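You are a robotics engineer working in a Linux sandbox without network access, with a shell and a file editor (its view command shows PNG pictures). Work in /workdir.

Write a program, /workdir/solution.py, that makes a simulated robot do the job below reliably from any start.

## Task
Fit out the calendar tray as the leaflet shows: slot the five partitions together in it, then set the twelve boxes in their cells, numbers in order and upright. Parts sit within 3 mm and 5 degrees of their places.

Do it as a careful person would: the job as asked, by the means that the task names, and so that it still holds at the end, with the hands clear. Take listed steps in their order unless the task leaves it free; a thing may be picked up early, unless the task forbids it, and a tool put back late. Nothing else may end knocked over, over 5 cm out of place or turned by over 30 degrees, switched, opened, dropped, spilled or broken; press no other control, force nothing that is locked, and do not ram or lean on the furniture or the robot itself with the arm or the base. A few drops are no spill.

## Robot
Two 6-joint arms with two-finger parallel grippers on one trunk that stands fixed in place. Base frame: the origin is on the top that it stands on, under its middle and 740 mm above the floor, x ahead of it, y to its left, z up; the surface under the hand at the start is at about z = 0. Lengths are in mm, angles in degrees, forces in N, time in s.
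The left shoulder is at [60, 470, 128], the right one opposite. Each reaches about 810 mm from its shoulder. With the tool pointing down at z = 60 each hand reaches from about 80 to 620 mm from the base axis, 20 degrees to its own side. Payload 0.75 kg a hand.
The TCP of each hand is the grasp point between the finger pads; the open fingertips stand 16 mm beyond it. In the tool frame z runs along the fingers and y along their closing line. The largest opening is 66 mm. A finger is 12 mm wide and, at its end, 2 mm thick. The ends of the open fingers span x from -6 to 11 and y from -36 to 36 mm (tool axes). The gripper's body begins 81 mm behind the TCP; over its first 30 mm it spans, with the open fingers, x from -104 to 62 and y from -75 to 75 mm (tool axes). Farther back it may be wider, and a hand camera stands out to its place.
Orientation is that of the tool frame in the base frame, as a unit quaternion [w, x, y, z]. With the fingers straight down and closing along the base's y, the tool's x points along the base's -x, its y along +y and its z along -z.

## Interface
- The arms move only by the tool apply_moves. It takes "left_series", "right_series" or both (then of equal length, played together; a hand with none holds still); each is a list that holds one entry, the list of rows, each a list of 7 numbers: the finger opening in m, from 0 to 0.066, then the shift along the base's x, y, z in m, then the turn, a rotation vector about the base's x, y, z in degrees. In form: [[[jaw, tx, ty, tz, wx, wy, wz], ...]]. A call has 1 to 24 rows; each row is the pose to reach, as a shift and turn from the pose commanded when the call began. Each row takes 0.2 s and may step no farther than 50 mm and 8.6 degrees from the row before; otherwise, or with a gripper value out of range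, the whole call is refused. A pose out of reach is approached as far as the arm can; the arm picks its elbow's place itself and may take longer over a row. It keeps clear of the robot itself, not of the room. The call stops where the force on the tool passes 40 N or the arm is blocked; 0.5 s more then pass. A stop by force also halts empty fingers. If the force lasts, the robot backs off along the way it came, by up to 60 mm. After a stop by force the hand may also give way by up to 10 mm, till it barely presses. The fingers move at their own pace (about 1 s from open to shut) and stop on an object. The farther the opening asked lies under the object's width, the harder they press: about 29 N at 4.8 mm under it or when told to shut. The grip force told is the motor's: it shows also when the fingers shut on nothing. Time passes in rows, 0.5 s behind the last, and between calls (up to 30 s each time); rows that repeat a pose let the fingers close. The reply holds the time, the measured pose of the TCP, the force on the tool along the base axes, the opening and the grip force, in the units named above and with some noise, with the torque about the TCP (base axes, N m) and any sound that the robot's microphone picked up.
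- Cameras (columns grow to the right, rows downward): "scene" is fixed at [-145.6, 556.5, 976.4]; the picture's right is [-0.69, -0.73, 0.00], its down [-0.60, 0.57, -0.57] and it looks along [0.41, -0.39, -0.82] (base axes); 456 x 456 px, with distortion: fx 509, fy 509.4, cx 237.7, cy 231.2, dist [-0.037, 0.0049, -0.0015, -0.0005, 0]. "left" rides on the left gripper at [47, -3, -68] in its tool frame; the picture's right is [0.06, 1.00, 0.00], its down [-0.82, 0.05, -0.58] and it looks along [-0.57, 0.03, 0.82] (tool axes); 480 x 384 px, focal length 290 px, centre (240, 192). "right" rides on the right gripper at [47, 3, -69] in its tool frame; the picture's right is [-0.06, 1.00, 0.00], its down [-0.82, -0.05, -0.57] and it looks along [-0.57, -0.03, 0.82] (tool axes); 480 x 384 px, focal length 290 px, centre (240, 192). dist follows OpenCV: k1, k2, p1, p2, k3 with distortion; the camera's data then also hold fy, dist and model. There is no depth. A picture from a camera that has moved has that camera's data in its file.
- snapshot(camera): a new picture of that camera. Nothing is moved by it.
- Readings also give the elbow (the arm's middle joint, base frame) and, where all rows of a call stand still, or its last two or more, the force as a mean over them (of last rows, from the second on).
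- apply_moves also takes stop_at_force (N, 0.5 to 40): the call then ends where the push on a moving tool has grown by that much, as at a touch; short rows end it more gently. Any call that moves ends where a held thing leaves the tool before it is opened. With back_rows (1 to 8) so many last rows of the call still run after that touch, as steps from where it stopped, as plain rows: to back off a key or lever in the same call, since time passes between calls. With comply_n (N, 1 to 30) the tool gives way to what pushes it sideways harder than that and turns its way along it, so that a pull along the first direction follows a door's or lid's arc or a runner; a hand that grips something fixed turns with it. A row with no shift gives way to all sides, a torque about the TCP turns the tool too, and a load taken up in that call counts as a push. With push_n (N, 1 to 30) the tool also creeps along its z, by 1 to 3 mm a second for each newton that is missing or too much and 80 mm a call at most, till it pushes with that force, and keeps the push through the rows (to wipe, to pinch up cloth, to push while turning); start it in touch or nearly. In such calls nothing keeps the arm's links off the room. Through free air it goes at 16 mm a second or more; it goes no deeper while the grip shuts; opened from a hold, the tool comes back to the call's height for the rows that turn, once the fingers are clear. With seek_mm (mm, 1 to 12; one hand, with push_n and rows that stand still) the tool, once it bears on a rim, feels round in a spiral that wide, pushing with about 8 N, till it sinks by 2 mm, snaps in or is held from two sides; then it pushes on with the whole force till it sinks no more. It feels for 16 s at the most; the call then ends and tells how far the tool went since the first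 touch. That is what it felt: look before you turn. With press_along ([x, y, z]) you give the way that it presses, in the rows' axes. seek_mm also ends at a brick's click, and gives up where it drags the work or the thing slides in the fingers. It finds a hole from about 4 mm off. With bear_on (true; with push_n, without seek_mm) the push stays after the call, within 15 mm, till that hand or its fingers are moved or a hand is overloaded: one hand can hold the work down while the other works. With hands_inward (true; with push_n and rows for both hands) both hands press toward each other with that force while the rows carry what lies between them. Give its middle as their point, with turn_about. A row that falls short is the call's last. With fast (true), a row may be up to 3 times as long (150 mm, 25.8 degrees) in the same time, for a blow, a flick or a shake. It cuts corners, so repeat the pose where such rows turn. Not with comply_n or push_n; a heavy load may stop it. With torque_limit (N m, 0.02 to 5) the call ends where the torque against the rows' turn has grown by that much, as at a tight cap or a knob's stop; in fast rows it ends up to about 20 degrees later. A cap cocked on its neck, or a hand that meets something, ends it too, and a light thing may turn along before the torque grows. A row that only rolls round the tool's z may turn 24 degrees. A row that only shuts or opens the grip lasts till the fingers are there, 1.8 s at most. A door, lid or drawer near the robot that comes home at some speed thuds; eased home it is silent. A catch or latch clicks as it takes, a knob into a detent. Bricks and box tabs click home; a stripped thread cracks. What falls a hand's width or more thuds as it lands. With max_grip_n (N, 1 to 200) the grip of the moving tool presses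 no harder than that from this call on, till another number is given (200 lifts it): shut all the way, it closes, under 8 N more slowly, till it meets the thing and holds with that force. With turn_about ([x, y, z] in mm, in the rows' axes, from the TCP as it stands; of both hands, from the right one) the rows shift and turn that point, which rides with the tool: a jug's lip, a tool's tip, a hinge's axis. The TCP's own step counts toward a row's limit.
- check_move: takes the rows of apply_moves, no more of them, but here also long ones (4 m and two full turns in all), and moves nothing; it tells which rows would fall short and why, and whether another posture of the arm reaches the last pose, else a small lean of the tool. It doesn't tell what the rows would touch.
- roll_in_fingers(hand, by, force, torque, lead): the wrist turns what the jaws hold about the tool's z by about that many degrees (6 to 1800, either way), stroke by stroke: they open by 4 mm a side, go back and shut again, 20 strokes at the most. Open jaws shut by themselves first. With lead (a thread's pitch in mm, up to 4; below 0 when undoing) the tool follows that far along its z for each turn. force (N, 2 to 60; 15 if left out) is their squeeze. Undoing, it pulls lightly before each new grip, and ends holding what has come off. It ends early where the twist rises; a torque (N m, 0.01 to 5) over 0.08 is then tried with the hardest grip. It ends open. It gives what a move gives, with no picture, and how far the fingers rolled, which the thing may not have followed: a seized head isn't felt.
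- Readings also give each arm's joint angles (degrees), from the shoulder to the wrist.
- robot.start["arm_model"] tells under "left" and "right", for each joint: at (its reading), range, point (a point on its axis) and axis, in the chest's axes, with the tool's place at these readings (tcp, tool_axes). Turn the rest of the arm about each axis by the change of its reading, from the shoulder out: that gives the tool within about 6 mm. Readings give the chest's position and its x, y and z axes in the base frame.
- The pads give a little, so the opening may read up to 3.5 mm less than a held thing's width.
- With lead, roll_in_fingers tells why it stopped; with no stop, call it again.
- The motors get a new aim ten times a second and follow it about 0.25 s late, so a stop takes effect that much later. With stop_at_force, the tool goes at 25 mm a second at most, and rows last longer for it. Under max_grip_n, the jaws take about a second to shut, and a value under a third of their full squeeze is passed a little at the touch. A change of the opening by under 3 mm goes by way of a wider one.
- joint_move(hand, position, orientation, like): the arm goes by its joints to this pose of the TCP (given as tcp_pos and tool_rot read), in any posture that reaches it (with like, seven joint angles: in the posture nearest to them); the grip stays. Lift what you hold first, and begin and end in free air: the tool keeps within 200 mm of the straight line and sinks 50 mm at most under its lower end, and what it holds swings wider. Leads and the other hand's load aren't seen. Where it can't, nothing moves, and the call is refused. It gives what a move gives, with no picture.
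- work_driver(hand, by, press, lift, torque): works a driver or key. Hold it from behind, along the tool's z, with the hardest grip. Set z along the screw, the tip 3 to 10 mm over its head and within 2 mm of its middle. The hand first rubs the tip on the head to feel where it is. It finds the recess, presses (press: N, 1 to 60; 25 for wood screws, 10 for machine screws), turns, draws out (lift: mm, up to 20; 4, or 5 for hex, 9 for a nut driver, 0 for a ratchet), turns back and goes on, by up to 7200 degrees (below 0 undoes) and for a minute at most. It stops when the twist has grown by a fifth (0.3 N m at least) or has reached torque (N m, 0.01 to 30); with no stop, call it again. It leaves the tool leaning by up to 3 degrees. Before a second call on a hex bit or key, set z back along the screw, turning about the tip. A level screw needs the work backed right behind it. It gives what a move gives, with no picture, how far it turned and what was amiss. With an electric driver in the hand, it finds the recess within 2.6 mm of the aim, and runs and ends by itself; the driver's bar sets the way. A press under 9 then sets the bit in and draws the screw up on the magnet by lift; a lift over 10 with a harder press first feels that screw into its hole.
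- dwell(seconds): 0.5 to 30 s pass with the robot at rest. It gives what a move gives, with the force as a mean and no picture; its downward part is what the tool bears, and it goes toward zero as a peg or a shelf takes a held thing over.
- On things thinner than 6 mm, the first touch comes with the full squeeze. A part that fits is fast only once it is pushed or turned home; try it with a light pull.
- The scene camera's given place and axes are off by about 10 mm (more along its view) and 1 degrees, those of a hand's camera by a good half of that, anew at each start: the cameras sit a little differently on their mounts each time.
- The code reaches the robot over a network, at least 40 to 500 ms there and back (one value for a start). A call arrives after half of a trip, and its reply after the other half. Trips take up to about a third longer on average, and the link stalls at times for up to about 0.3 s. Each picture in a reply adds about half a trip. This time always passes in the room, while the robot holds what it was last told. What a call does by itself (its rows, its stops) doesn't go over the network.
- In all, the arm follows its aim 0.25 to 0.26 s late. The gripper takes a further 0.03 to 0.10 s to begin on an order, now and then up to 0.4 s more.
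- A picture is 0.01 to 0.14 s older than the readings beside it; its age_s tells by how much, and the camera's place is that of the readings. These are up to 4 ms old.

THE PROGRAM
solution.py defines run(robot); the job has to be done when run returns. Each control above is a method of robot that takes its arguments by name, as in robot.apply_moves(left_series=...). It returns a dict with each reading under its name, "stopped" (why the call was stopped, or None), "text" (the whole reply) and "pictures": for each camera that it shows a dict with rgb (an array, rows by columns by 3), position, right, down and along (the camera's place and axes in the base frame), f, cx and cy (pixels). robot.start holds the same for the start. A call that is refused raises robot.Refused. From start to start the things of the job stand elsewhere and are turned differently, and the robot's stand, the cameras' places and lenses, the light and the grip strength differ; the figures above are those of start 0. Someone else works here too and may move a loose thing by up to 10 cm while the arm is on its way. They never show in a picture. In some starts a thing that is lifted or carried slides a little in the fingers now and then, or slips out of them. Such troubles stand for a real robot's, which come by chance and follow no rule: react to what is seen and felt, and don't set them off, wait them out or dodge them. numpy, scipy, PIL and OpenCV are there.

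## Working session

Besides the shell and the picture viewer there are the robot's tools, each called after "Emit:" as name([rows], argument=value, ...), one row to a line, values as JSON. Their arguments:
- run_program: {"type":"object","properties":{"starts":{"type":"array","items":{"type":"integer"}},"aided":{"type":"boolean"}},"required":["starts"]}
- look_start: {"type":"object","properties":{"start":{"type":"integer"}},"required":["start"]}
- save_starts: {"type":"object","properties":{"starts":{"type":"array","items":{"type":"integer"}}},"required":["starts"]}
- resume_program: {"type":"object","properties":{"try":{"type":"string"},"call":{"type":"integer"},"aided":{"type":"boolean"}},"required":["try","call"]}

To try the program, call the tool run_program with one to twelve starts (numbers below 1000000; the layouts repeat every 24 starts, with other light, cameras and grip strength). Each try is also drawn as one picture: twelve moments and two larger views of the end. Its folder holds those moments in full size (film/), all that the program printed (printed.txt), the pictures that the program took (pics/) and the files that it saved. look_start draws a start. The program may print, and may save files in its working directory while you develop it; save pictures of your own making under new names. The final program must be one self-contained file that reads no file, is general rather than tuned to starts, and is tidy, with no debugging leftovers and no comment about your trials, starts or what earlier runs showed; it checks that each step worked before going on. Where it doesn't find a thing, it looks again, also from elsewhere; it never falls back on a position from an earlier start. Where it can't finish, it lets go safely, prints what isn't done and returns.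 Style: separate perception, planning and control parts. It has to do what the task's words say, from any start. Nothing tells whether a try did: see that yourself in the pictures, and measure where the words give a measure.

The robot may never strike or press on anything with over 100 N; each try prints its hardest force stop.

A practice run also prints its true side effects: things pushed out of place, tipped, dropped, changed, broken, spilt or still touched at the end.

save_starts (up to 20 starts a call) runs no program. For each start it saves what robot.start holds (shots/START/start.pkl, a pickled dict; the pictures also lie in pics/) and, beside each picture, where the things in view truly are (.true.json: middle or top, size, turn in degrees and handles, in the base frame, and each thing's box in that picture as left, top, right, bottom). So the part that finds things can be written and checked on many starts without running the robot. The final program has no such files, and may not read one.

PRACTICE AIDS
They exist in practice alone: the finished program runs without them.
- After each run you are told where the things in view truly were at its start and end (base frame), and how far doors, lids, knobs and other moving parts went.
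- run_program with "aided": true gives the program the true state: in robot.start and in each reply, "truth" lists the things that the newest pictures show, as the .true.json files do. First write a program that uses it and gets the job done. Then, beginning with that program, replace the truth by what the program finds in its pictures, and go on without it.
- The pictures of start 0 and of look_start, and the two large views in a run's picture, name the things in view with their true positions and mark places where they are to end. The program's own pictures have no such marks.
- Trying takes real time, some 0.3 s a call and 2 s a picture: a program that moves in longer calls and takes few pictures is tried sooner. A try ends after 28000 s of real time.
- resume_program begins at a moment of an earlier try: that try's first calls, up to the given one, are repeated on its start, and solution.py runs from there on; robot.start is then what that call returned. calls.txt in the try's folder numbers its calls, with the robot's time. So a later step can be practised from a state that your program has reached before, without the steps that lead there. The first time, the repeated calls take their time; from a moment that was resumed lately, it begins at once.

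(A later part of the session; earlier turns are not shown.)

View /workdir/view/a.png

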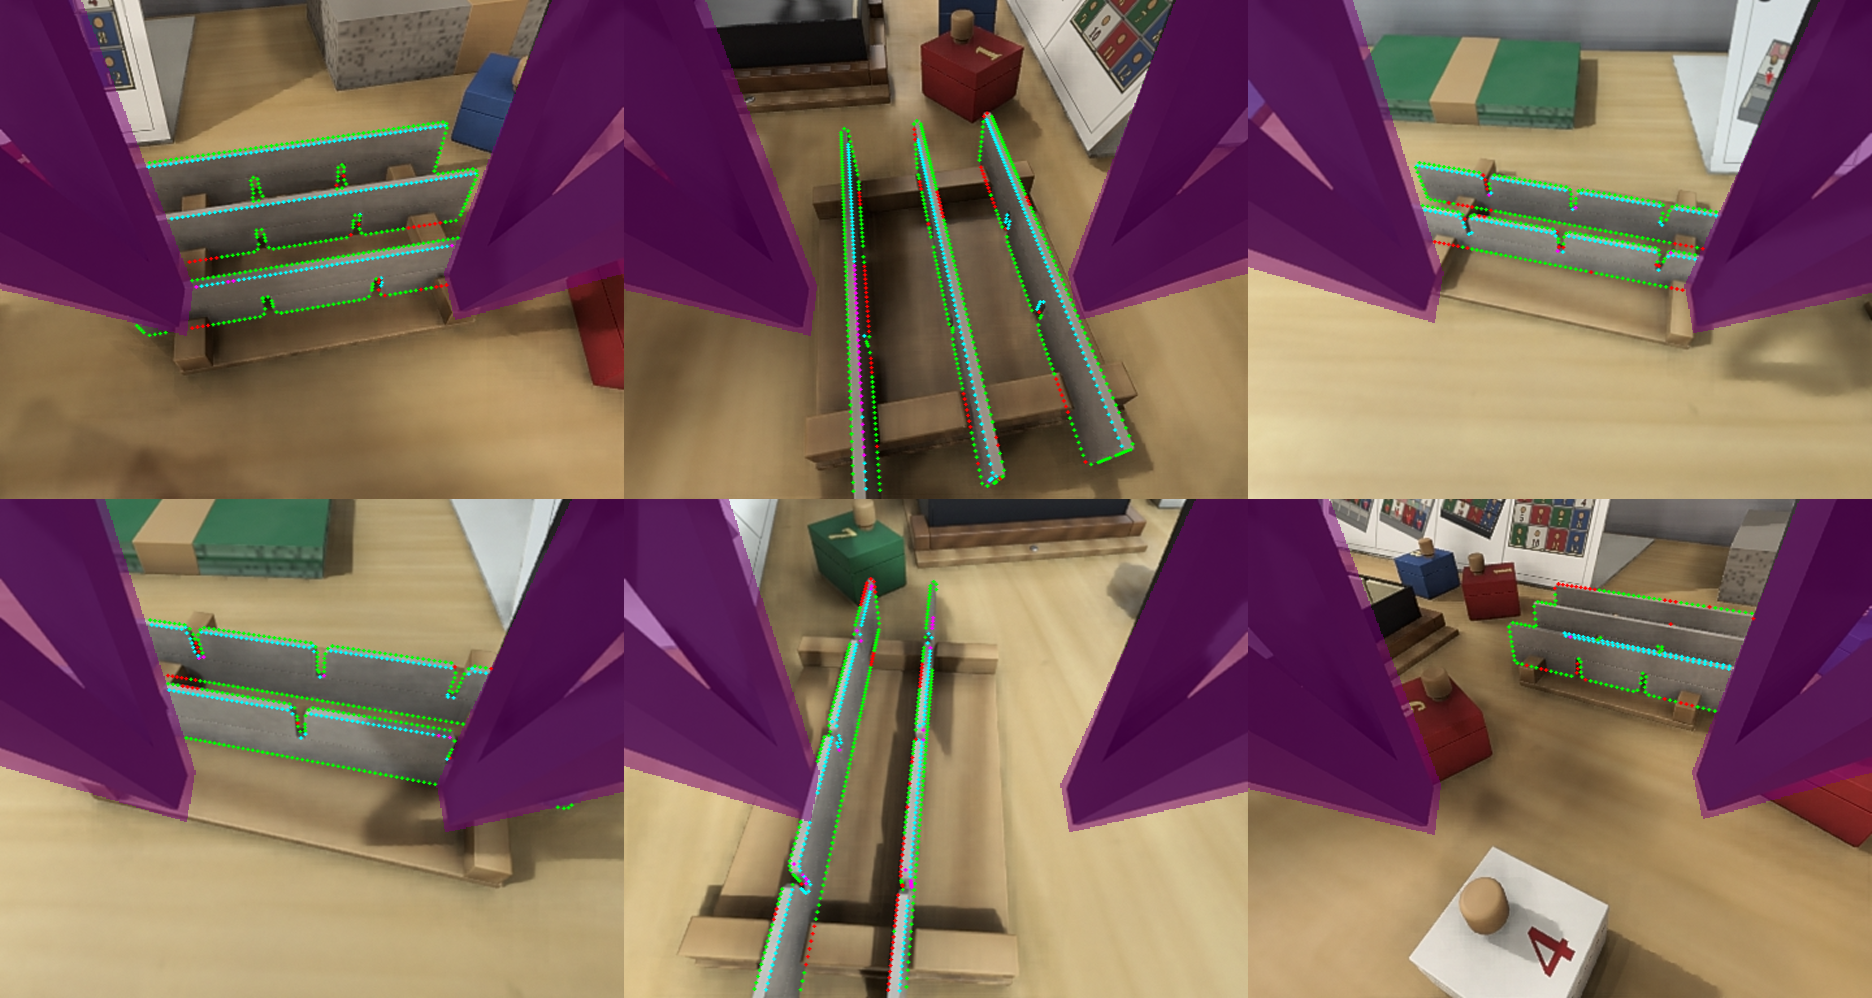

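```bash
cd /workdir; ls; ls dev src runs; cat src/a_math.py; cat src/c_fit.py
```

```text
dev
pics
runs
shots
solution.py
src
start0
view
dev:
ba.py
base.py
crop.py
e1.py
e2.py
kin.py
mont.py
montage.py
shapes0.py
t1.py
t2.py
t3.py
t4.py
t5.py
t6.py
t7.py
tab.py
viz.py

runs:
002_start1
004_start0
005_start0

src:
a_math.py
c_fit.py
import math
from collections import namedtuple

import cv2
import numpy as np
from scipy.spatial.transform import Rotation

# =====================================================================================
# Poses: 4 x 4 matrices, lengths in mm, angles in degrees
# =====================================================================================

RAD = math.pi / 180


def rotation(rotvec):
    return cv2.Rodrigues(np.asarray(rotvec, float) * RAD)[0]


def rotvec_of(matrix):
    return Rotation.from_matrix(matrix[:3, :3]).as_rotvec(degrees=True)


def pose(position=(0, 0, 0), turn=None):
    result = np.eye(4)
    result[:3, 3] = position
    if turn is not None:
        result[:3, :3] = turn
    return result


def flat_pose(x, y, z, yaw):
    return pose((x, y, z), rotation((0, 0, yaw)))


def inverse(p):
    return pose(-p[:3, :3].T @ p[:3, 3], p[:3, :3].T)


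def apply(p, points):
    return np.asarray(points, float) @ p[:3, :3].T + p[:3, 3]


def nudged(p, step):
    """The pose after a small step (shift, rotation vector) in its own axes."""
    return p @ pose(step[:3], rotation(step[3:]))


def step_between(a, b):
    """The step in a's axes that leads from pose a to pose b."""
    relative = inverse(a) @ b
    return np.r_[relative[:3, 3], rotvec_of(relative)]


def step_transfer(relative):
    """Maps a step of one frame to the same motion seen in a frame placed at `relative` in it."""
    turn, (x, y, z) = relative[:3, :3].T, relative[:3, 3]
    result = np.zeros((6, 6))
    result[:3, :3] = result[3:, 3:] = turn
    result[:3, 3:] = turn @ np.array([[0, z, -y], [-z, 0, x], [y, -x, 0]]) * RAD
    return result


def yaw_of(p):
    return math.degrees(math.atan2(p[1, 0], p[0, 0]))


def tilt_of(p):
    return math.degrees(math.acos(np.clip(p[2, 2], -1, 1)))


def wrapped(angle):
    return (angle + 180) % 360 - 180


def unit(vectors):
    vectors = np.asarray(vectors, float)
    return vectors / np.maximum(np.linalg.norm(vectors, axis=-1, keepdims=True), 1e-9)


def spread(*sigmas):
    """A covariance matrix from standard deviations."""
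    return np.diag(np.square(np.array(sigmas, float)))


# =====================================================================================
# Perception: fitting solid models to the edges in pictures
# =====================================================================================

def colour_features(rgb):
    """Log brightness, red against blue, and green against both: differences ignore the light."""
    r, g, b = np.moveaxis(np.log(np.asarray(rgb, np.float32) + 12), -1, 0)
    return np.stack([(r + g + b) / 3, r - b, g - (r + b) / 2], axis=-1)


MATERIAL_FEATURES = colour_features(list(MATERIALS.values()))


class Frame:
    """A pose that a fit may adjust; with a shape, a body that shows in pictures."""

    def __init__(self, placed, shape=None):
        self.pose = placed
        self.shape = shape


class View:
    """A picture, the frame that carries its camera, and the pixels that the robot covers."""

    def __init__(self, picture, carrier, mount):
        self.carrier, self.mount = carrier, mount
        self.rgb = np.ascontiguousarray(picture["rgb"])
        self.focal, self.centre = picture["f"], np.array([picture["cx"], picture["cy"]]) - 0.5
        if picture.get("dist") is not None:
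            lens = np.array([[self.focal, 0, self.centre[0]],
                             [0, picture.get("fy", self.focal), self.centre[1]], [0, 0, 1]])
            ideal = lens.copy()
            ideal[1, 1] = self.focal
            self.rgb = cv2.undistort(self.rgb, lens, np.asarray(picture["dist"], float), None, ideal)
        self.smooth = cv2.GaussianBlur(self.rgb.astype(np.float32), (0, 0), 0.6)
        self.covered = np.zeros(self.rgb.shape[:2], np.uint8)

    @property
    def camera(self):
        return self.carrier.pose @ self.mount

    def project(self, points):
        """Pixels and depths of points of the base frame."""
        local = apply(inverse(self.camera), points)
        depth = local[..., 2]
        return self.centre + self.focal * local[..., :2] / np.maximum(depth, 1)[..., None], depth

    def rays(self, pixels):
        """Directions through pixels, scaled to unit depth."""
        flat = (np.asarray(pixels, float) - self.centre) / self.focal
        return np.concatenate([flat, np.ones_like(flat[..., :1])], -1) @ self.camera[:3, :3].T

    def at_height(self, pixels, height):
        origin, rays = self.camera[:3, 3], self.rays(pixels)
        return origin + rays * ((height - origin[2]) / np.minimum(rays[..., 2:], -1e-3))

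    def shows(self, pixels, border=2):
        height, width = self.covered.shape
        u, v = np.moveaxis(np.rint(np.clip(pixels, -1, 9999)).astype(int), -1, 0)
        inside = (u >= border) & (u < width - border) & (v >= border) & (v < height - border)
        return inside & (self.covered[v.clip(0, height - 1), u.clip(0, width - 1)] == 0)

    def colours(self, pixels):
        """Interpolated colours at an array (rows, columns, 2) of pixels."""
        return cv2.remap(self.smooth, np.asarray(pixels, np.float32), None, cv2.INTER_LINEAR,
                         borderMode=cv2.BORDER_REPLICATE)


Hits = namedtuple("Hits", "depth material normal body")


def cast_rays(view, pixels, bodies):
    """What the model holds at each pixel; the table where no body is."""
    origin, rays = view.camera[:3, 3], view.rays(pixels)
    hits = Hits(np.full(len(rays), 1e6), np.full(len(rays), WOOD),
                np.tile([0.0, 0.0, 1.0], (len(rays), 1)), np.full(len(rays), -1))
    for index, body in enumerate(bodies):
        start, turn = apply(inverse(body.pose), origin), body.pose[:3, :3]
        local = rays @ turn
        for solid in body.shape:
            corners, depth = view.project(apply(body.pose, solid.corners))
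            if depth.max() < 1:
                continue
            near = np.arange(len(rays))
            if depth.min() > 1:
                (left, top), (right, bottom) = corners.min(0), corners.max(0)
                near = np.flatnonzero((pixels[:, 0] >= left) & (pixels[:, 0] <= right)
                                      & (pixels[:, 1] >= top) & (pixels[:, 1] <= bottom))
            if not len(near):
                continue
            slope = local[near] @ solid.normals.T
            slope[np.abs(slope) < 1e-9] = 1e-9
            crossing = (solid.offsets - solid.normals @ start) / slope
            entries = np.where(slope < 0, crossing, -np.inf)
            entry, leave = entries.max(1), np.where(slope > 0, crossing, np.inf).min(1)
            struck = (entry > 0) & (entry < leave) & (entry < hits.depth[near])
            near = near[struck]
            hits.depth[near], hits.material[near], hits.body[near] = entry[struck], solid.material, index
            hits.normal[near] = solid.normals[entries[struck].argmax(1)] @ turn.T
    return hits


class EdgeSamples:
    """Points on the visible edges of a body in one view, with the picture's edges near each."""

    CANDIDATES = 4

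    def __init__(self, view, body, scene, reach, spacing):
        self.view, self.body = view, body
        self._place_points(spacing)
        self._keep_visible(scene)
        self.found = np.zeros((len(self.points), self.CANDIDATES))
        self.quality = np.zeros_like(self.found)
        if len(self.points):
            self._search(reach)

    def _place_points(self, spacing):
        edges = np.concatenate([solid.edges for solid in self.body.shape])
        depth = self.view.project(apply(self.body.pose, edges))[1]
        lengths = np.linalg.norm(edges[:, 1] - edges[:, 0], axis=1)
        counts = (lengths * self.view.focal / np.maximum(depth.mean(1), 60) / spacing).astype(int)
        self.edge = np.repeat(np.arange(len(edges)), counts)
        self.along = np.concatenate([(np.arange(count) + 0.5) / max(count, 1) for count in counts])
        direction = edges[self.edge, 1] - edges[self.edge, 0]
        self.points = edges[self.edge, 0] + direction * self.along[:, None]
        self.pixels, self.depth = self.view.project(apply(self.body.pose, self.points))
        tangent = self.view.project(apply(self.body.pose, self.points + unit(direction)))[0] - self.pixels
        self.normal = unit(tangent)[:, ::-1] * (1, -1)
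        stretch = np.linalg.norm(tangent, axis=1)
        self.weight = np.minimum(1, stretch * self.depth / self.view.focal)
        from_end = np.minimum(self.along, 1 - self.along) * lengths[self.edge] * stretch
        self._keep((self.depth > 20) & (from_end > 1.5) & self.view.shows(self.pixels, 4))

    def _keep(self, chosen):
        for name in ("edge", "along", "points", "pixels", "depth", "normal", "weight"):
            setattr(self, name, getattr(self, name)[chosen])

    def _keep_visible(self, scene):
        count, offsets = len(self.points), np.array([-0.05, 0.05, -2.0, 2.0])
        probes = self.pixels + offsets[:, None, None] * self.normal
        hits = cast_rays(self.view, probes.reshape(-1, 2), scene)
        depth, material, owner = (a.reshape(4, count) for a in (hits.depth, hits.material, hits.body))
        normal = hits.normal.reshape(4, count, 3)
        own = (owner[:2] == scene.index(self.body)) & (np.abs(depth[:2] - self.depth) < 1.0)
        visible = own.any(0) & (depth[:2].min(0) > self.depth - 1.0)
        crease = material[0] == material[1]
        folded = np.sum(normal[0] * normal[1], -1) < 0.8
        clean = (material[0] == material[2]) & (material[1] == material[3])
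        clean &= ~crease | (np.sum(normal[:2] * normal[2:], -1).min(0) > 0.8)
        useful = ~crease | (folded & (material[0] != BLACK) & (material[0] != WOOD))
        chosen = visible & clean & useful & (material[:2] != UNKNOWN).all(0)
        self._keep(chosen)
        self.sides = material[:2, chosen].T
        self.crease = crease[chosen]
        self.weight = self.weight * np.where(self.crease, 0.5, 1.0)

    def _search(self, reach):
        """Finds the colour steps across each edge and rates them by the materials expected."""
        offsets = np.arange(-reach - 2, reach + 3.0)
        line = self.pixels[:, None] + offsets[None, :, None] * self.normal[:, None]
        aside = self.normal[:, None, ::-1] * (1, -1)
        profile = sum(self.view.colours(line + k * aside) for k in (-1, 0, 1)) / 3
        features = colour_features(profile)
        step = features[:, 4:] - features[:, :-4]
        slope = np.linalg.norm(profile[:, 2:] - profile[:, :-2], axis=2)
        before, peak, after = slope[:, :-2], slope[:, 1:-1], slope[:, 2:]
        expected = (MATERIAL_FEATURES[self.sides[:, 1]] - MATERIAL_FEATURES[self.sides[:, 0]])[:, None]
        tolerance = np.array([0.4, 0.13, 0.08]) + np.array([0.15, 0.3, 0.3]) * np.abs(expected)
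        fitting = np.sum(((step - expected) / tolerance) ** 2, -1)
        shadow = np.sum((step / np.array([0.6, 0.13, 0.08])) ** 2, -1)
        odds = np.clip(np.minimum(shadow, 9) - fitting + 1, -30, 30) / 2
        contrast = peak / (profile[:, 2:-2].mean(2) + 25)
        quality = np.clip((contrast - 0.03) / 0.12, 0, 1) / (1 + np.exp(-odds))
        quality *= (peak >= before) & (peak > after) & self.view.shows(line[:, 2:-2])
        place = offsets[2:-2] + 0.5 * (before - after) / np.minimum(before - 2 * peak + after, -1e-6)
        best = np.argsort(-quality, axis=1)[:, :self.CANDIDATES]
        self.quality = np.take_along_axis(quality, best, 1)
        self.found = np.where(self.quality > 0, np.take_along_axis(place, best, 1), 0)

    def gradients(self):
        """How far each point moves across its edge, in pixels per mm of the base frame."""
        view = self.view
        inward = -np.sum(self.normal * (self.pixels - view.centre), 1) / view.focal
        return np.c_[self.normal, inward] * (view.focal / self.depth)[:, None] @ view.camera[:3, :3].T

    def jacobian(self, frame):
        gradient = self.gradients() @ frame.pose[:3, :3]
        local = apply(inverse(frame.pose) @ self.body.pose, self.points)
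        return np.c_[gradient, np.cross(local, gradient) * RAD]

    def matched(self, within=1.0):
        """For each point, whether a fitting edge lies where the model has it."""
        return np.any((np.abs(self.found) < within) & (self.quality > 0.2), axis=1)


Prior = namedtuple("Prior", "frame expected covariance parent", defaults=[None])


class Fit:
    """Adjusts the frames that have priors till the chosen bodies' edges lie on the pictures'.

    `sights` lists (view, body, scene): the scene holds all bodies that may hide or back an edge.
    """

    PIXEL_NOISE = 0.9
    CLUTTER = 0.12

    def __init__(self, sights, priors):
        self.sights, self.priors = sights, priors
        self.frames = list(dict.fromkeys(prior.frame for prior in priors))
        self.samples, self.covariance = [], None

    def _slot(self, frame):
        start = 6 * self.frames.index(frame)
        return slice(start, start + 6)

    def _prior_system(self):
        size = 6 * len(self.frames)
        stiffness, pull = np.zeros((size, size)), np.zeros(size)
        for frame, expected, covariance, parent in self.priors:
            relative = frame.pose if parent is None else inverse(parent.pose) @ frame.pose
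            jacobian = np.zeros((6, size))
            jacobian[:, self._slot(frame)] = np.eye(6)
            if parent in self.frames:
                jacobian[:, self._slot(parent)] = -step_transfer(relative)
            weighted = jacobian.T @ np.linalg.inv(covariance)
            stiffness += weighted @ jacobian
            pull -= weighted @ step_between(expected, relative)
        return stiffness, pull

    def _measure(self, reach, spacing):
        self.samples = [EdgeSamples(*sight, reach, spacing) for sight in self.sights]
        blocks = []
        for samples in self.samples:
            block = np.zeros((len(samples.points), 6 * len(self.frames)))
            for frame, sign in ((samples.body, 1), (samples.view.carrier, -1)):
                if frame in self.frames:
                    block[:, self._slot(frame)] += sign * samples.jacobian(frame)
            blocks.append(block)
        self._jacobian = np.concatenate(blocks)
        self._found, self._quality, self._weight = (
            np.concatenate([getattr(samples, name) for samples in self.samples])
            for name in ("found", "quality", "weight"))
        self._stiffness, self._pull = self._prior_system()

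    def _support(self, step, blur):
        misses = self._found - (self._jacobian @ step)[:, None]
        return self._quality * np.exp(-0.5 * (misses / blur) ** 2)

    def _descend(self, step, blurs):
        for blur in blurs:
            support = self._support(step, blur)
            share = support / (support.sum(1, keepdims=True) + self.CLUTTER)
            share *= self._weight[:, None] / max(blur, self.PIXEL_NOISE) ** 2
            system = self._stiffness + self._jacobian.T @ (self._jacobian * share.sum(1)[:, None])
            step = np.linalg.solve(system, self._pull + self._jacobian.T @ (share * self._found).sum(1))
        self.covariance = np.linalg.inv(system)
        return step

    def _merit(self, step):
        evidence = self._weight @ np.log1p(self._support(step, 1.0).max(1) / self.CLUTTER)
        return 0.5 * evidence - 0.5 * step @ self._stiffness @ step + self._pull @ step

    def _best_guesses(self, reach, blur, count=2500, kept=10):
        """The steps drawn from the priors under which most edges find a partner."""
        covariance = np.linalg.inv(self._stiffness)
        draws = np.random.default_rng(0).standard_normal((count, len(covariance)))
        draws[0] = 0
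        steps = covariance @ self._pull + draws @ np.linalg.cholesky(covariance).T
        rows = np.arange(len(self._found))[::max(1, len(self._found) // 400)]
        grid = np.arange(-reach - 8, reach + 9.0)
        table = (self._quality[rows, :, None]
                 * np.exp(-0.5 * ((self._found[rows, :, None] - grid) / blur) ** 2)).max(1)
        moved = np.rint(steps @ self._jacobian[rows].T - grid[0]).astype(int).clip(0, len(grid) - 1)
        scores = table[np.arange(len(rows)), moved] @ self._weight[rows]
        return steps[np.argsort(-scores)[:kept]]

    def _move(self, step):
        for frame in self.frames:
            frame.pose = nudged(frame.pose, step[self._slot(frame)])

    def run(self, reach):
        """`reach`: how many pixels the model may be off at the start."""
        rest = np.zeros(6 * len(self.frames))
        while reach > 4:
            self._measure(int(reach), 7)
            blur = max(1.5, reach / 8)
            blurs = np.geomspace(blur, 1, 7)
            guesses = [rest, *self._best_guesses(int(reach), blur)]
            self._move(max((self._descend(guess, blurs) for guess in guesses), key=self._merit))
            reach /= 3.5
        for blurs in ((1.5, 1.2, 1, 0.8, 0.8), (0.8, 0.6, 0.6, 0.6)):
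            self._measure(4, 4)
            step = self._descend(rest, blurs)
            self._move(step)
        first = 0
        for samples in self.samples:
            last = first + len(samples.points)
            samples.found = samples.found - (self._jacobian[first:last] @ step)[:, None]
            first = last
        return self

    def agreement(self, body, view=None):
        """The share of a body's outline that the pictures confirm, and that outline's size."""
        chosen = [s for s in self.samples if s.body is body and view in (None, s.view)]
        total = sum(s.weight @ ~s.crease for s in chosen)
        return sum(s.weight @ (s.matched() & ~s.crease) for s in chosen) / max(total, 1), total

    def spread_of(self, frame, parent=None):
        """The covariance of a frame's pose, relative to another one if that is given."""
        jacobian = np.zeros((6, len(self.covariance)))
        jacobian[:, self._slot(frame)] = np.eye(6)
        if parent in self.frames:
            jacobian[:, self._slot(parent)] = -step_transfer(inverse(parent.pose) @ frame.pose)
        return jacobian @ self.covariance @ jacobian.T
```

```bash
cd /workdir; cat dev/shapes0.py; cat dev/base.py; cat dev/kin.py; cat dev/viz.py; cat dev/t3.py
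```

```text
MATERIALS = {"wood": (185, 150, 100), "black": (42, 42, 46), "cream": (195, 186, 148),
             "grey": (140, 136, 132), "red": (135, 30, 40), "green": (35, 95, 58),
             "blue": (38, 66, 125), "white": (215, 211, 205), "brown": (115, 78, 50), "unknown": (128, 128, 128)}
WOOD, BLACK, CREAM, GREY, RED, GREEN, BLUE, WHITE, BROWN, UNKNOWN = range(len(MATERIALS))
Solid = namedtuple("Solid", "corners edges normals offsets material")
def prism(outline, low, high, axes, material):
    """A convex outline in the first two of `axes`, drawn out from low to high along the third."""
    outline = np.asarray(outline, float)
    rings = np.zeros((2, len(outline), 3))
    rings[:, :, axes[:2]] = outline
    rings[:, :, axes[2]] = [[low], [high]]
    following = np.roll(rings, -1, axis=1)
    edges = np.concatenate([np.stack([rings, following], 2).reshape(-1, 2, 3), rings.transpose(1, 0, 2)])
    axis = np.eye(3)[axes[2]]
    normals = np.vstack([unit(np.cross(following[0] - rings[0], axis)), axis, axis])
    anchors = np.vstack([rings[0], rings[:, 0]])
    normals *= np.sign(np.sum(normals * (anchors - rings.mean((0, 1))), 1))[:, None]
    return Solid(rings.reshape(-1, 3), edges, normals, np.sum(normals * anchors, 1), material)
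def block(xs, ys, zs, material):
    return prism([(xs[0], ys[0]), (xs[1], ys[0]), (xs[1], ys[1]), (xs[0], ys[1])], *zs, [0, 1, 2], material)
def teeth(length, slots, width, chamfer, root, tip):
    """Outlines of the pieces between slots that open, with a lead-in, at the height `tip`."""
    ends = [-length / 2, *(s + k * width / 2 for s in slots for k in (-1, 1)), length / 2]
    knee = tip - math.copysign(chamfer[1], tip - root)
    for i in range(0, len(ends), 2):
        a, b = ends[i:i + 2]
        left = [(a + chamfer[0], tip), (a, knee)] if i else [(a, tip)]
        right = [(b, knee), (b - chamfer[0], tip)] if i + 2 < len(ends) else [(b, tip)]
        yield [(a, root), (b, root), *right, *left]
TRAY=dict(a=106.5,b=75,lin=3,wall=3,floor=6,ltop=38,top=39.6,gw=3.9,c0=2,c1=3,gx=59,gy=23.5,bot=3)
def tray_shape(P):
    a,b,l,w=P['a'],P['b'],P['lin'],P['wall']
    S=[block((-a-l,a+l),(-b-l,b+l),(P['bot'],P['floor']),BLACK)]
    for k in (-1,1):
        S.append(block((-a-l-w,a+l+w),(k*(b+l),k*(b+l+w)),(P['bot'],P['top']),BLACK))
        S.append(block((k*(a+l),k*(a+l+w)),(-b-l,b+l),(P['bot'],P['top']),BLACK))
        for o in teeth(2*(a+l),(-P['gx'],0,P['gx']),P['gw'],(P['c0'],P['c1']),P['floor'],P['ltop']):
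            S.append(prism(o,k*b,k*(b+l),[0,2,1],CREAM))
        for o in teeth(2*b,(-P['gy'],P['gy']),P['gw'],(P['c0'],P['c1']),P['floor'],P['ltop']):
            S.append(prism(o,k*a,k*(a+l),[1,2,0],CREAM))
    S.append(block((-a-25,a+25),(-b-17,b+17),(0,13),UNKNOWN)) if 0 else None
    for k in (-1,1):
        S.append(block((-a-l-w-12,a+l+w+12),(k*(b+l+w),k*(b+l+w+12)),(0,14),UNKNOWN))
        S.append(block((k*(a+l+w),k*(a+l+w+12)),(-b-l-w,b+l+w),(0,14),UNKNOWN))
    return S
def loft(lower, upper, material):
    """The convex solid between two flat rings of corners."""
    rings = np.array([lower, upper], float)
    following = np.roll(rings, -1, axis=1)
    edges = np.concatenate([np.stack([rings, following], 2).reshape(-1, 2, 3), rings.transpose(1, 0, 2)])
    sides = following[0] - rings[0]
    cap = np.cross(sides[0], sides[1])
    normals = unit(np.vstack([np.cross(sides, rings[1] - rings[0]), cap, cap]))
    anchors = np.vstack([rings[0], rings[:, 0]])
    normals *= np.sign(np.sum(normals * (anchors - rings.mean((0, 1))), 1))[:, None]
    return Solid(rings.reshape(-1, 3), edges, normals, np.sum(normals * anchors, 1), material)
FIN=dict(x0=-1.4,x1=8.6,z=16,t=1.8,b0=-24.7,b1=21.8,tb=24.1,gap=0,gapb=6.35)
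def finger_shape(P,opening):
    S=[]
    for k in (-1,1):
        y=opening/2+P['gap']; yb=opening/2+P['gapb']
        S.append(loft([(P['x0'],k*y,P['z']),(P['x1'],k*y,P['z']),(P['x1'],k*(y+P['t']),P['z']),(P['x0'],k*(y+P['t']),P['z'])],
                      [(P['b0'],k*yb,-50),(P['b1'],k*yb,-50),(P['b1'],k*(yb+P['tb']),-50),(P['b0'],k*(yb+P['tb']),-50)],BLACK))
    return S
BOX=dict(h=35,lid=10,inset=0.3,grow=0,kr=6.5,ky=7,kz0=38,kz1=51)
SIZES={n:((44,54,54,44)[(n-1)%4],(48,42,48)[(n-1)//4]) for n in range(1,13)}
COL={1:RED,6:RED,11:RED,2:GREEN,7:GREEN,9:GREEN,3:BLUE,8:BLUE,12:BLUE,4:WHITE,5:WHITE,10:WHITE}
def box_shape(P,n):
    w,d=np.array(SIZES[n])/2+P['grow']; i=P['inset']
    ky=P['ky'] if SIZES[n][1]==48 else P.get('ky2',P['ky'])
    ring=[(P['kr']*np.cos(a),ky+P['kr']*np.sin(a)) for a in np.arange(24)*np.pi/12]
    return [block((-w,w),(-d,d),(P['h']-P['lid'],P['h']),COL[n]),block((-w+i,w-i),(-d+i,d-i),(0,P['h']-P['lid']),COL[n]),
            prism(ring,P['kz0'],P['kz1'],[0,1,2],WOOD)]
PART=dict(t=3,sw=3.9,c0=2,c1=3,mid=16,h=32,L=218,l=155)
def part_shape(P,long):
    L=P['L'] if long else P['l']; t=P['t']/2; h=P['h']
    if long: return [block((-L/2,L/2),(-t,t),(0,P['mid']),GREY)]+[prism(o,-t,t,[0,2,1],GREY) for o in teeth(L,(-59,0,59),P['sw'],(P['c0'],P['c1']),P['mid'],h)]
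    return [block((-L/2,L/2),(-t,t),(h-P['mid'],h),GREY)]+[prism(o,-t,t,[0,2,1],GREY) for o in teeth(L,(-23.5,23.5),P['sw'],(P['c0'],P['c1']),h-P['mid'],0)]
import numpy as np, pickle, os, time, math
from scipy.spatial.transform import Rotation as Rot
def quat2R(q): return Rot.from_quat([q[1],q[2],q[3],q[0]]).as_matrix()
def R2quat(R):
    q=Rot.from_matrix(R).as_quat(); return [float(q[3]),float(q[0]),float(q[1]),float(q[2])]
DOWN=np.diag([-1.,1.,-1.])
def down(yaw=0,pitch=0,roll=0):
    return Rot.from_euler('ZYX',[yaw,-pitch,roll],degrees=True).as_matrix()@DOWN
class Dev:
    def __init__(s,robot):
        s.r=robot; s.last=robot.start; s.jaw={'left':66,'right':66}; s.log=[('start',robot.start,None)]
        s.cmd={h:s.pose(h) for h in s.jaw}
    def pose(s,h): return np.array(s.last[h+'_tcp_pos']),quat2R(s.last[h+'_tool_rot'])
    def rec(s,tag,rep):
        if 'left_tcp_pos' in rep: s.last=rep
        s.log.append((tag,rep,dict(s.cmd))); return rep
    def rel(s,h,d,w=(0,0,0),jaw=None,step=40,hold=1,tag='move',**kw):
        if jaw is not None: s.jaw[h]=jaw
        d=np.array(d,float);w=np.array(w,float)
        n=max(1,math.ceil(np.linalg.norm(d)/step),math.ceil(np.linalg.norm(w)/8))
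        while n+hold>24:
            s.rel(h,d/2,w/2,step=step,hold=0,**kw); return s.rel(h,d/2,w/2,step=step,hold=hold,**kw)
        rows=[[s.jaw[h]/1000,*(d*min(1,(i+1)/n)/1000),*(w*min(1,(i+1)/n))] for i in range(n+hold)]
        rows=[[float(x) for x in r] for r in rows]
        rep=s.r.apply_moves(**{h+'_series':[rows]},**kw)
        s.cmd[h]=(s.cmd[h][0]+d,Rot.from_rotvec(w,degrees=True).as_matrix()@s.cmd[h][1])
        if rep['stopped']: print('STOP',rep['stopped'])
        return s.rec(tag,rep)
    def goto(s,h,p,R,**kw):
        p0,R0=s.cmd[h]
        s.rel(h,np.array(p)-p0,Rot.from_matrix(R@R0.T).as_rotvec(degrees=True),**kw)
        p0,R0=s.pose(h)
        print(h,'goto',np.round(p),'err',np.round(p0-p,1),np.round(Rot.from_matrix(R0@R.T).as_rotvec(degrees=True),1),s.last[h+'_joint angles'],s.last[h+'_force'],s.last['time_s'])
    def snap(s,c,tag=''):
        return s.rec('snap '+c+' '+tag,s.r.snapshot(camera=c))
    def save(s,name='log.pkl'):
        pickle.dump(s.log,open(name,'wb'))
import numpy as np
from scipy.spatial.transform import Rotation as Rot
IDX=[0,1,3,4,5,6]
def fk(m,q,jac=False):
    T=np.eye(4);ax_=[];pt_=[]
    for i,qq in zip(IDX,q):
        ax=np.array(m['axis'][i]);ax=ax/np.linalg.norm(ax);p=np.array(m['point'][i])+[0,0,128]
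        ax_.append(T[:3,:3]@ax);pt_.append(T[:3,:3]@p+T[:3,3])
        R=Rot.from_rotvec(ax*np.radians(qq-m['at'][i])).as_matrix()
        A=np.eye(4);A[:3,:3]=R;A[:3,3]=p-R@p
        T=T@A
    E=np.eye(4);E[:3,:3]=Rot.from_matrix(np.array(m['tool_axes']).T).as_matrix();E[:3,3]=np.array(m['tcp'])+[0,0,128]
    T=T@E
    if jac: return T,np.array([np.r_[np.cross(a,T[:3,3]-p)*np.pi/180,a] for a,p in zip(ax_,pt_)]).T
    return T
def ik(m,p,R,q):
    q=np.array(q,float)
    for i in range(20):
        T,J=fk(m,q,True)
        e=np.r_[p-T[:3,3],Rot.from_matrix(R@T[:3,:3].T).as_rotvec(degrees=True)]
        q+=np.linalg.solve(J,e)
        if np.abs(e).max()<1e-4: break
    return q
def draw(view, samples=(), bodies=(), scale=2, rot=True):
    im=cv2.resize(view.rgb[:,:,::-1],None,fx=scale,fy=scale,interpolation=cv2.INTER_CUBIC)
    cov=cv2.resize(view.covered,None,fx=scale,fy=scale,interpolation=cv2.INTER_NEAREST)>0
    im[cov]=im[cov]//2+np.array([60,0,60],np.uint8)
    P=lambda p:tuple(np.clip(np.rint(((np.asarray(p)+.5)*scale-.5)*16),-1e6,1e6).astype(int).tolist())
    for b in bodies:
        for s in b.shape:
            px,d=view.project(apply(b.pose,s.edges))
            for e,dd in zip(px,d):
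                if dd.min()>10: cv2.line(im,P(e[0]),P(e[1]),(255,255,0),1,cv2.LINE_AA,4)
    for s in samples:
        if s.view is not view: continue
        px=view.project(apply(s.body.pose,s.points))[0]
        for p,m,c in zip(px,s.matched(),s.crease):
            cv2.circle(im,P(p),20,((255,255,0) if c else (0,255,0)) if m else ((255,0,255) if c else (0,0,255)),-1,cv2.LINE_AA,4)
    return np.ascontiguousarray(im[::-1,::-1]) if rot and im.shape[0]!=im.shape[1] else im
def sheet(name,ims,cols):
    ims=list(ims); h=max(i.shape[0] for i in ims); w=max(i.shape[1] for i in ims)
    ims=[cv2.copyMakeBorder(i,0,h-i.shape[0],0,w-i.shape[1],0) for i in ims]
    while len(ims)%cols: ims.append(np.zeros_like(ims[0]))
    cv2.imwrite(name,np.vstack([np.hstack(ims[i:i+cols]) for i in range(0,len(ims),cols)]))
def label(im,t,y=20):
    cv2.putText(im,t,(5,y),0,.6,(0,0,0),4);cv2.putText(im,t,(5,y),0,.6,(0,255,255),1);return im
import pickle,time
for f in ['src/a_math.py','dev/shapes0.py','src/c_fit.py','dev/viz.py','dev/kin.py']: exec(open(f).read())
np.set_printoptions(linewidth=200,suppress=True,precision=2)
def tcp(r,h):
    q=r[h+'_tool_rot']; return pose(r[h+'_tcp_pos'],Rotation.from_quat([*q[1:],q[0]]).as_matrix())
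def campose(p): 
    return pose(p['position'],Rotation.from_matrix(np.array([p['right'],p['down'],p['along']]).T).as_matrix())
def views(run):
    L=pickle.load(open(f'runs/{run}/log.pkl','rb')); out=[]
    for e in L:
        r=e[1]
        if 'left_tcp_pos' in r: last=r
        for c,p in r.get('pictures',{}).items():
            if c=='scene': continue
            H=tcp(last,c); v=View(p,Frame(H),inverse(H)@campose(p)); v.read=H; v.hand=c; v.q=np.array(last[c+'_joint angles'])[IDX]; v.opening=last[c+'_opening']; v.reading=last
            out.append(v)
    return out
def rough_fingers(v):
    for poly in ([(0,0),(62,0),(148,220),(143,258),(0,222)],[(480,0),(425,0),(342,210),(350,246),(480,210)]):
        cv2.fillPoly(v.covered,[np.array([(479-x,383-y) for x,y in poly])],1)
if __name__=='__main__':
    V=views('004_start0')+views('005_start0')
    ims=[]
    for i in [8,9,10,11,20,21,22,23,24]:
        v=V[i]; rough_fingers(v)
        tray=Frame(flat_pose(330,40,0,-90),tray_shape(TRAY))
        t=time.time()
        f=Fit([(v,tray,[tray])],[Prior(v.carrier,v.read,spread(6,6,6,3,3,3))]).run(45)
        print(i,time.time()-t,f.agreement(tray),step_between(v.read,v.carrier.pose))
        ims.append(label(draw(v,f.samples,scale=1.3 if 0 else 1),str(i)))
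    sheet('view/a.png',ims,3)
```

View /workdir/start0/pics/000_scene.png

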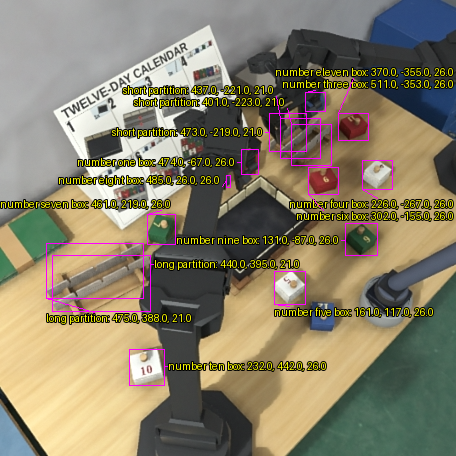

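```bash
cd /workdir; cat dev/mont.py; ls runs/005_start0 runs/005_start0/pics | head -60; python3 - <<'E'
import json
d=json.load(open('shots/0/pics/000_scene.true.json')) if __import__('os').path.exists('shots/0/pics/000_scene.true.json') else None
print(d)
E
ls shots/0 shots/0/*
```

```text
import sys, cv2, numpy as np, glob, os
# usage: mont.py out scale cols rot files...
out=sys.argv[1]; sc=float(sys.argv[2]); cols=int(sys.argv[3]); rot=int(sys.argv[4])
ims=[]
for f in sys.argv[5:]:
    im=cv2.imread(f)
    if im.shape[:2]!=(384,480): im=cv2.resize(im,(480,384))
    elif rot: im=im[::-1,::-1]
    im=cv2.resize(im,None,fx=sc,fy=sc,interpolation=cv2.INTER_CUBIC)
    cv2.putText(im,os.path.basename(f)[:-4],(5,20),0,.7,(0,255,255),2)
    ims.append(im)
while len(ims)%cols: ims.append(np.zeros_like(ims[0]))
cv2.imwrite(out,np.vstack([np.hstack(ims[i:i+cols]) for i in range(0,len(ims),cols)]))
runs/005_start0:
calls.txt
film
film.png
log.pkl
pics
printed.txt
solution.py

runs/005_start0/pics:
000_left.json
000_left.png
000_right.json
000_right.png
000_scene.json
000_scene.png
153_right.json
153_right.png
155_right.json
155_right.png
158_right.json
158_right.png
160_right.json
160_right.png
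162_right.json
162_right.png
164_right.json
164_right.png
167_right.json
167_right.png
169_right.json
169_right.png
171_right.json
171_right.png
173_right.json
173_right.png
176_right.json
176_right.png
178_right.json
178_right.png
180_right.json
180_right.png
185_right.json
185_right.png
187_right.json
187_right.png
189_right.json
189_right.png
191_right.json
191_right.png
193_right.json
193_right.png
196_right.json
196_right.png
198_right.json
198_right.png
201_right.json
201_right.png
203_right.json
203_right.png
{'time_s': 0.0, 'things': [{'name': 'long partition', 'centre': [440.0, 395.0, 21.0], 'size': [218.0, 3.0, 32.0], 'yaw': -102.0, 'tilt': 0, 'foot_top_z': [5.0, 37.0], 'box': [52, 255, 150, 311]}, {'name': 'long partition', 'centre': [475.0, 388.0, 21.0], 'size': [218.0, 3.0, 32.0], 'yaw': -102.0, 'tilt': 0, 'foot_top_z': [5.0, 37.0], 'box': [46, 243, 143, 298]}, {'name': 'short partition', 'centre': [401.0, -223.0, 21.0], 'size': [155.0, 3.0, 32.0], 'yaw': -87.0, 'tilt': 0, 'foot_top_z': [5.0, 37.0], 'box': [291, 124, 331, 165]}, {'name': 'short partition', 'centre': [437.0, -221.0, 21.0], 'size': [155.0, 3.0, 32.0], 'yaw': -87.0, 'tilt': 0, 'foot_top_z': [5.0, 37.0], 'box': [280, 118, 320, 158]}, {'name': 'short partition', 'centre': [473.0, -219.0, 21.0], 'size': [155.0, 3.0, 32.0], 'yaw': -87.0, 'tilt': 0, 'foot_top_z': [5.0, 37.0], 'box': [269, 113, 306, 151]}, {'name': 'number one box', 'centre': [474.0, -67.0, 26.0], 'size': [44.0, 48.0, 51.0], 'yaw': 38.0, 'tilt': 0, 'foot_top_z': [0.0, 51.0], 'box': [241, 149, 258, 174]}, {'name': 'number two box', 'centre': [245.0, 292.0, 26.0], 'size': [54.0, 48.0, 51.0], 'yaw': 142.0, 'tilt': 0, 'foot_top_z': [0.0, 51.0]}, {'name': 'number three box', 'centre': [511.0, -353.0, 26.0], 'size': [54.0, 48.0, 51.0], 'yaw':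 52.0, 'tilt': 0, 'foot_top_z': [0.0, 51.0], 'box': [305, 92, 325, 111]}, {'name': 'number four box', 'centre': [226.0, -267.0, 26.0], 'size': [44.0, 48.0, 51.0], 'yaw': 1.0, 'tilt': 0, 'foot_top_z': [0.0, 51.0], 'box': [362, 160, 392, 189]}, {'name': 'number five box', 'centre': [161.0, 117.0, 26.0], 'size': [44.0, 42.0, 51.0], 'yaw': 85.0, 'tilt': 0, 'foot_top_z': [0.0, 51.0], 'box': [274, 271, 305, 304]}, {'name': 'number six box', 'centre': [302.0, -155.0, 26.0], 'size': [54.0, 42.0, 51.0], 'yaw': -115.0, 'tilt': 0, 'foot_top_z': [0.0, 51.0], 'box': [308, 167, 338, 194]}, {'name': 'number seven box', 'centre': [461.0, 219.0, 26.0], 'size': [54.0, 42.0, 51.0], 'yaw': 120.0, 'tilt': 0, 'foot_top_z': [0.0, 51.0], 'box': [147, 214, 175, 244]}, {'name': 'number eight box', 'centre': [485.0, 26.0, 26.0], 'size': [44.0, 42.0, 51.0], 'yaw': 174.0, 'tilt': 0, 'foot_top_z': [0.0, 51.0], 'box': [226, 175, 230, 187]}, {'name': 'number nine box', 'centre': [131.0, -87.0, 26.0], 'size': [44.0, 48.0, 51.0], 'yaw': -97.0, 'tilt': 0, 'foot_top_z': [0.0, 51.0], 'box': [345, 223, 377, 255]}, {'name': 'number ten box', 'centre': [232.0, 442.0, 26.0], 'size': [54.0, 48.0, 51.0], 'yaw': -118.0, 'tilt': 0, 'foot_top_z': [0.0, 51.0], 'box': [129, 349, 164, 385]}, {'name': 'number eleven box', 'centre': [370.0, -355.0, 26.0], 'size': [54.0, 48.0, 51.0], 'yaw': 74.0, 'tilt': 0, 'foot_top_z': [0.0, 51.0], 'box': [338, 113, 368, 140]}]}
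shots/0/start.pkl

shots/0:
pics
start.pkl

shots/0/pics:
000_left.json
000_left.png
000_left.true.json
000_right.json
000_right.png
000_right.true.json
000_scene.json
000_scene.png
000_scene.true.json
```

```bash
cd /workdir; python3 dev/mont.py view/a.png 0.8 5 1 $(ls runs/005_start0/pics/*_right.png | head -20); ls runs/004_start0/pics | grep png | tr '\n' ' '
```

```text
000_left.png 000_right.png 000_scene.png 003_right.png 006_right.png 008_right.png 010_right.png 013_right.png 015_right.png 017_right.png 020_right.png 022_right.png 025_right.png 027_right.png 030_right.png 032_right.png 035_left.png 037_left.png 040_left.png 041_scene.png 
```

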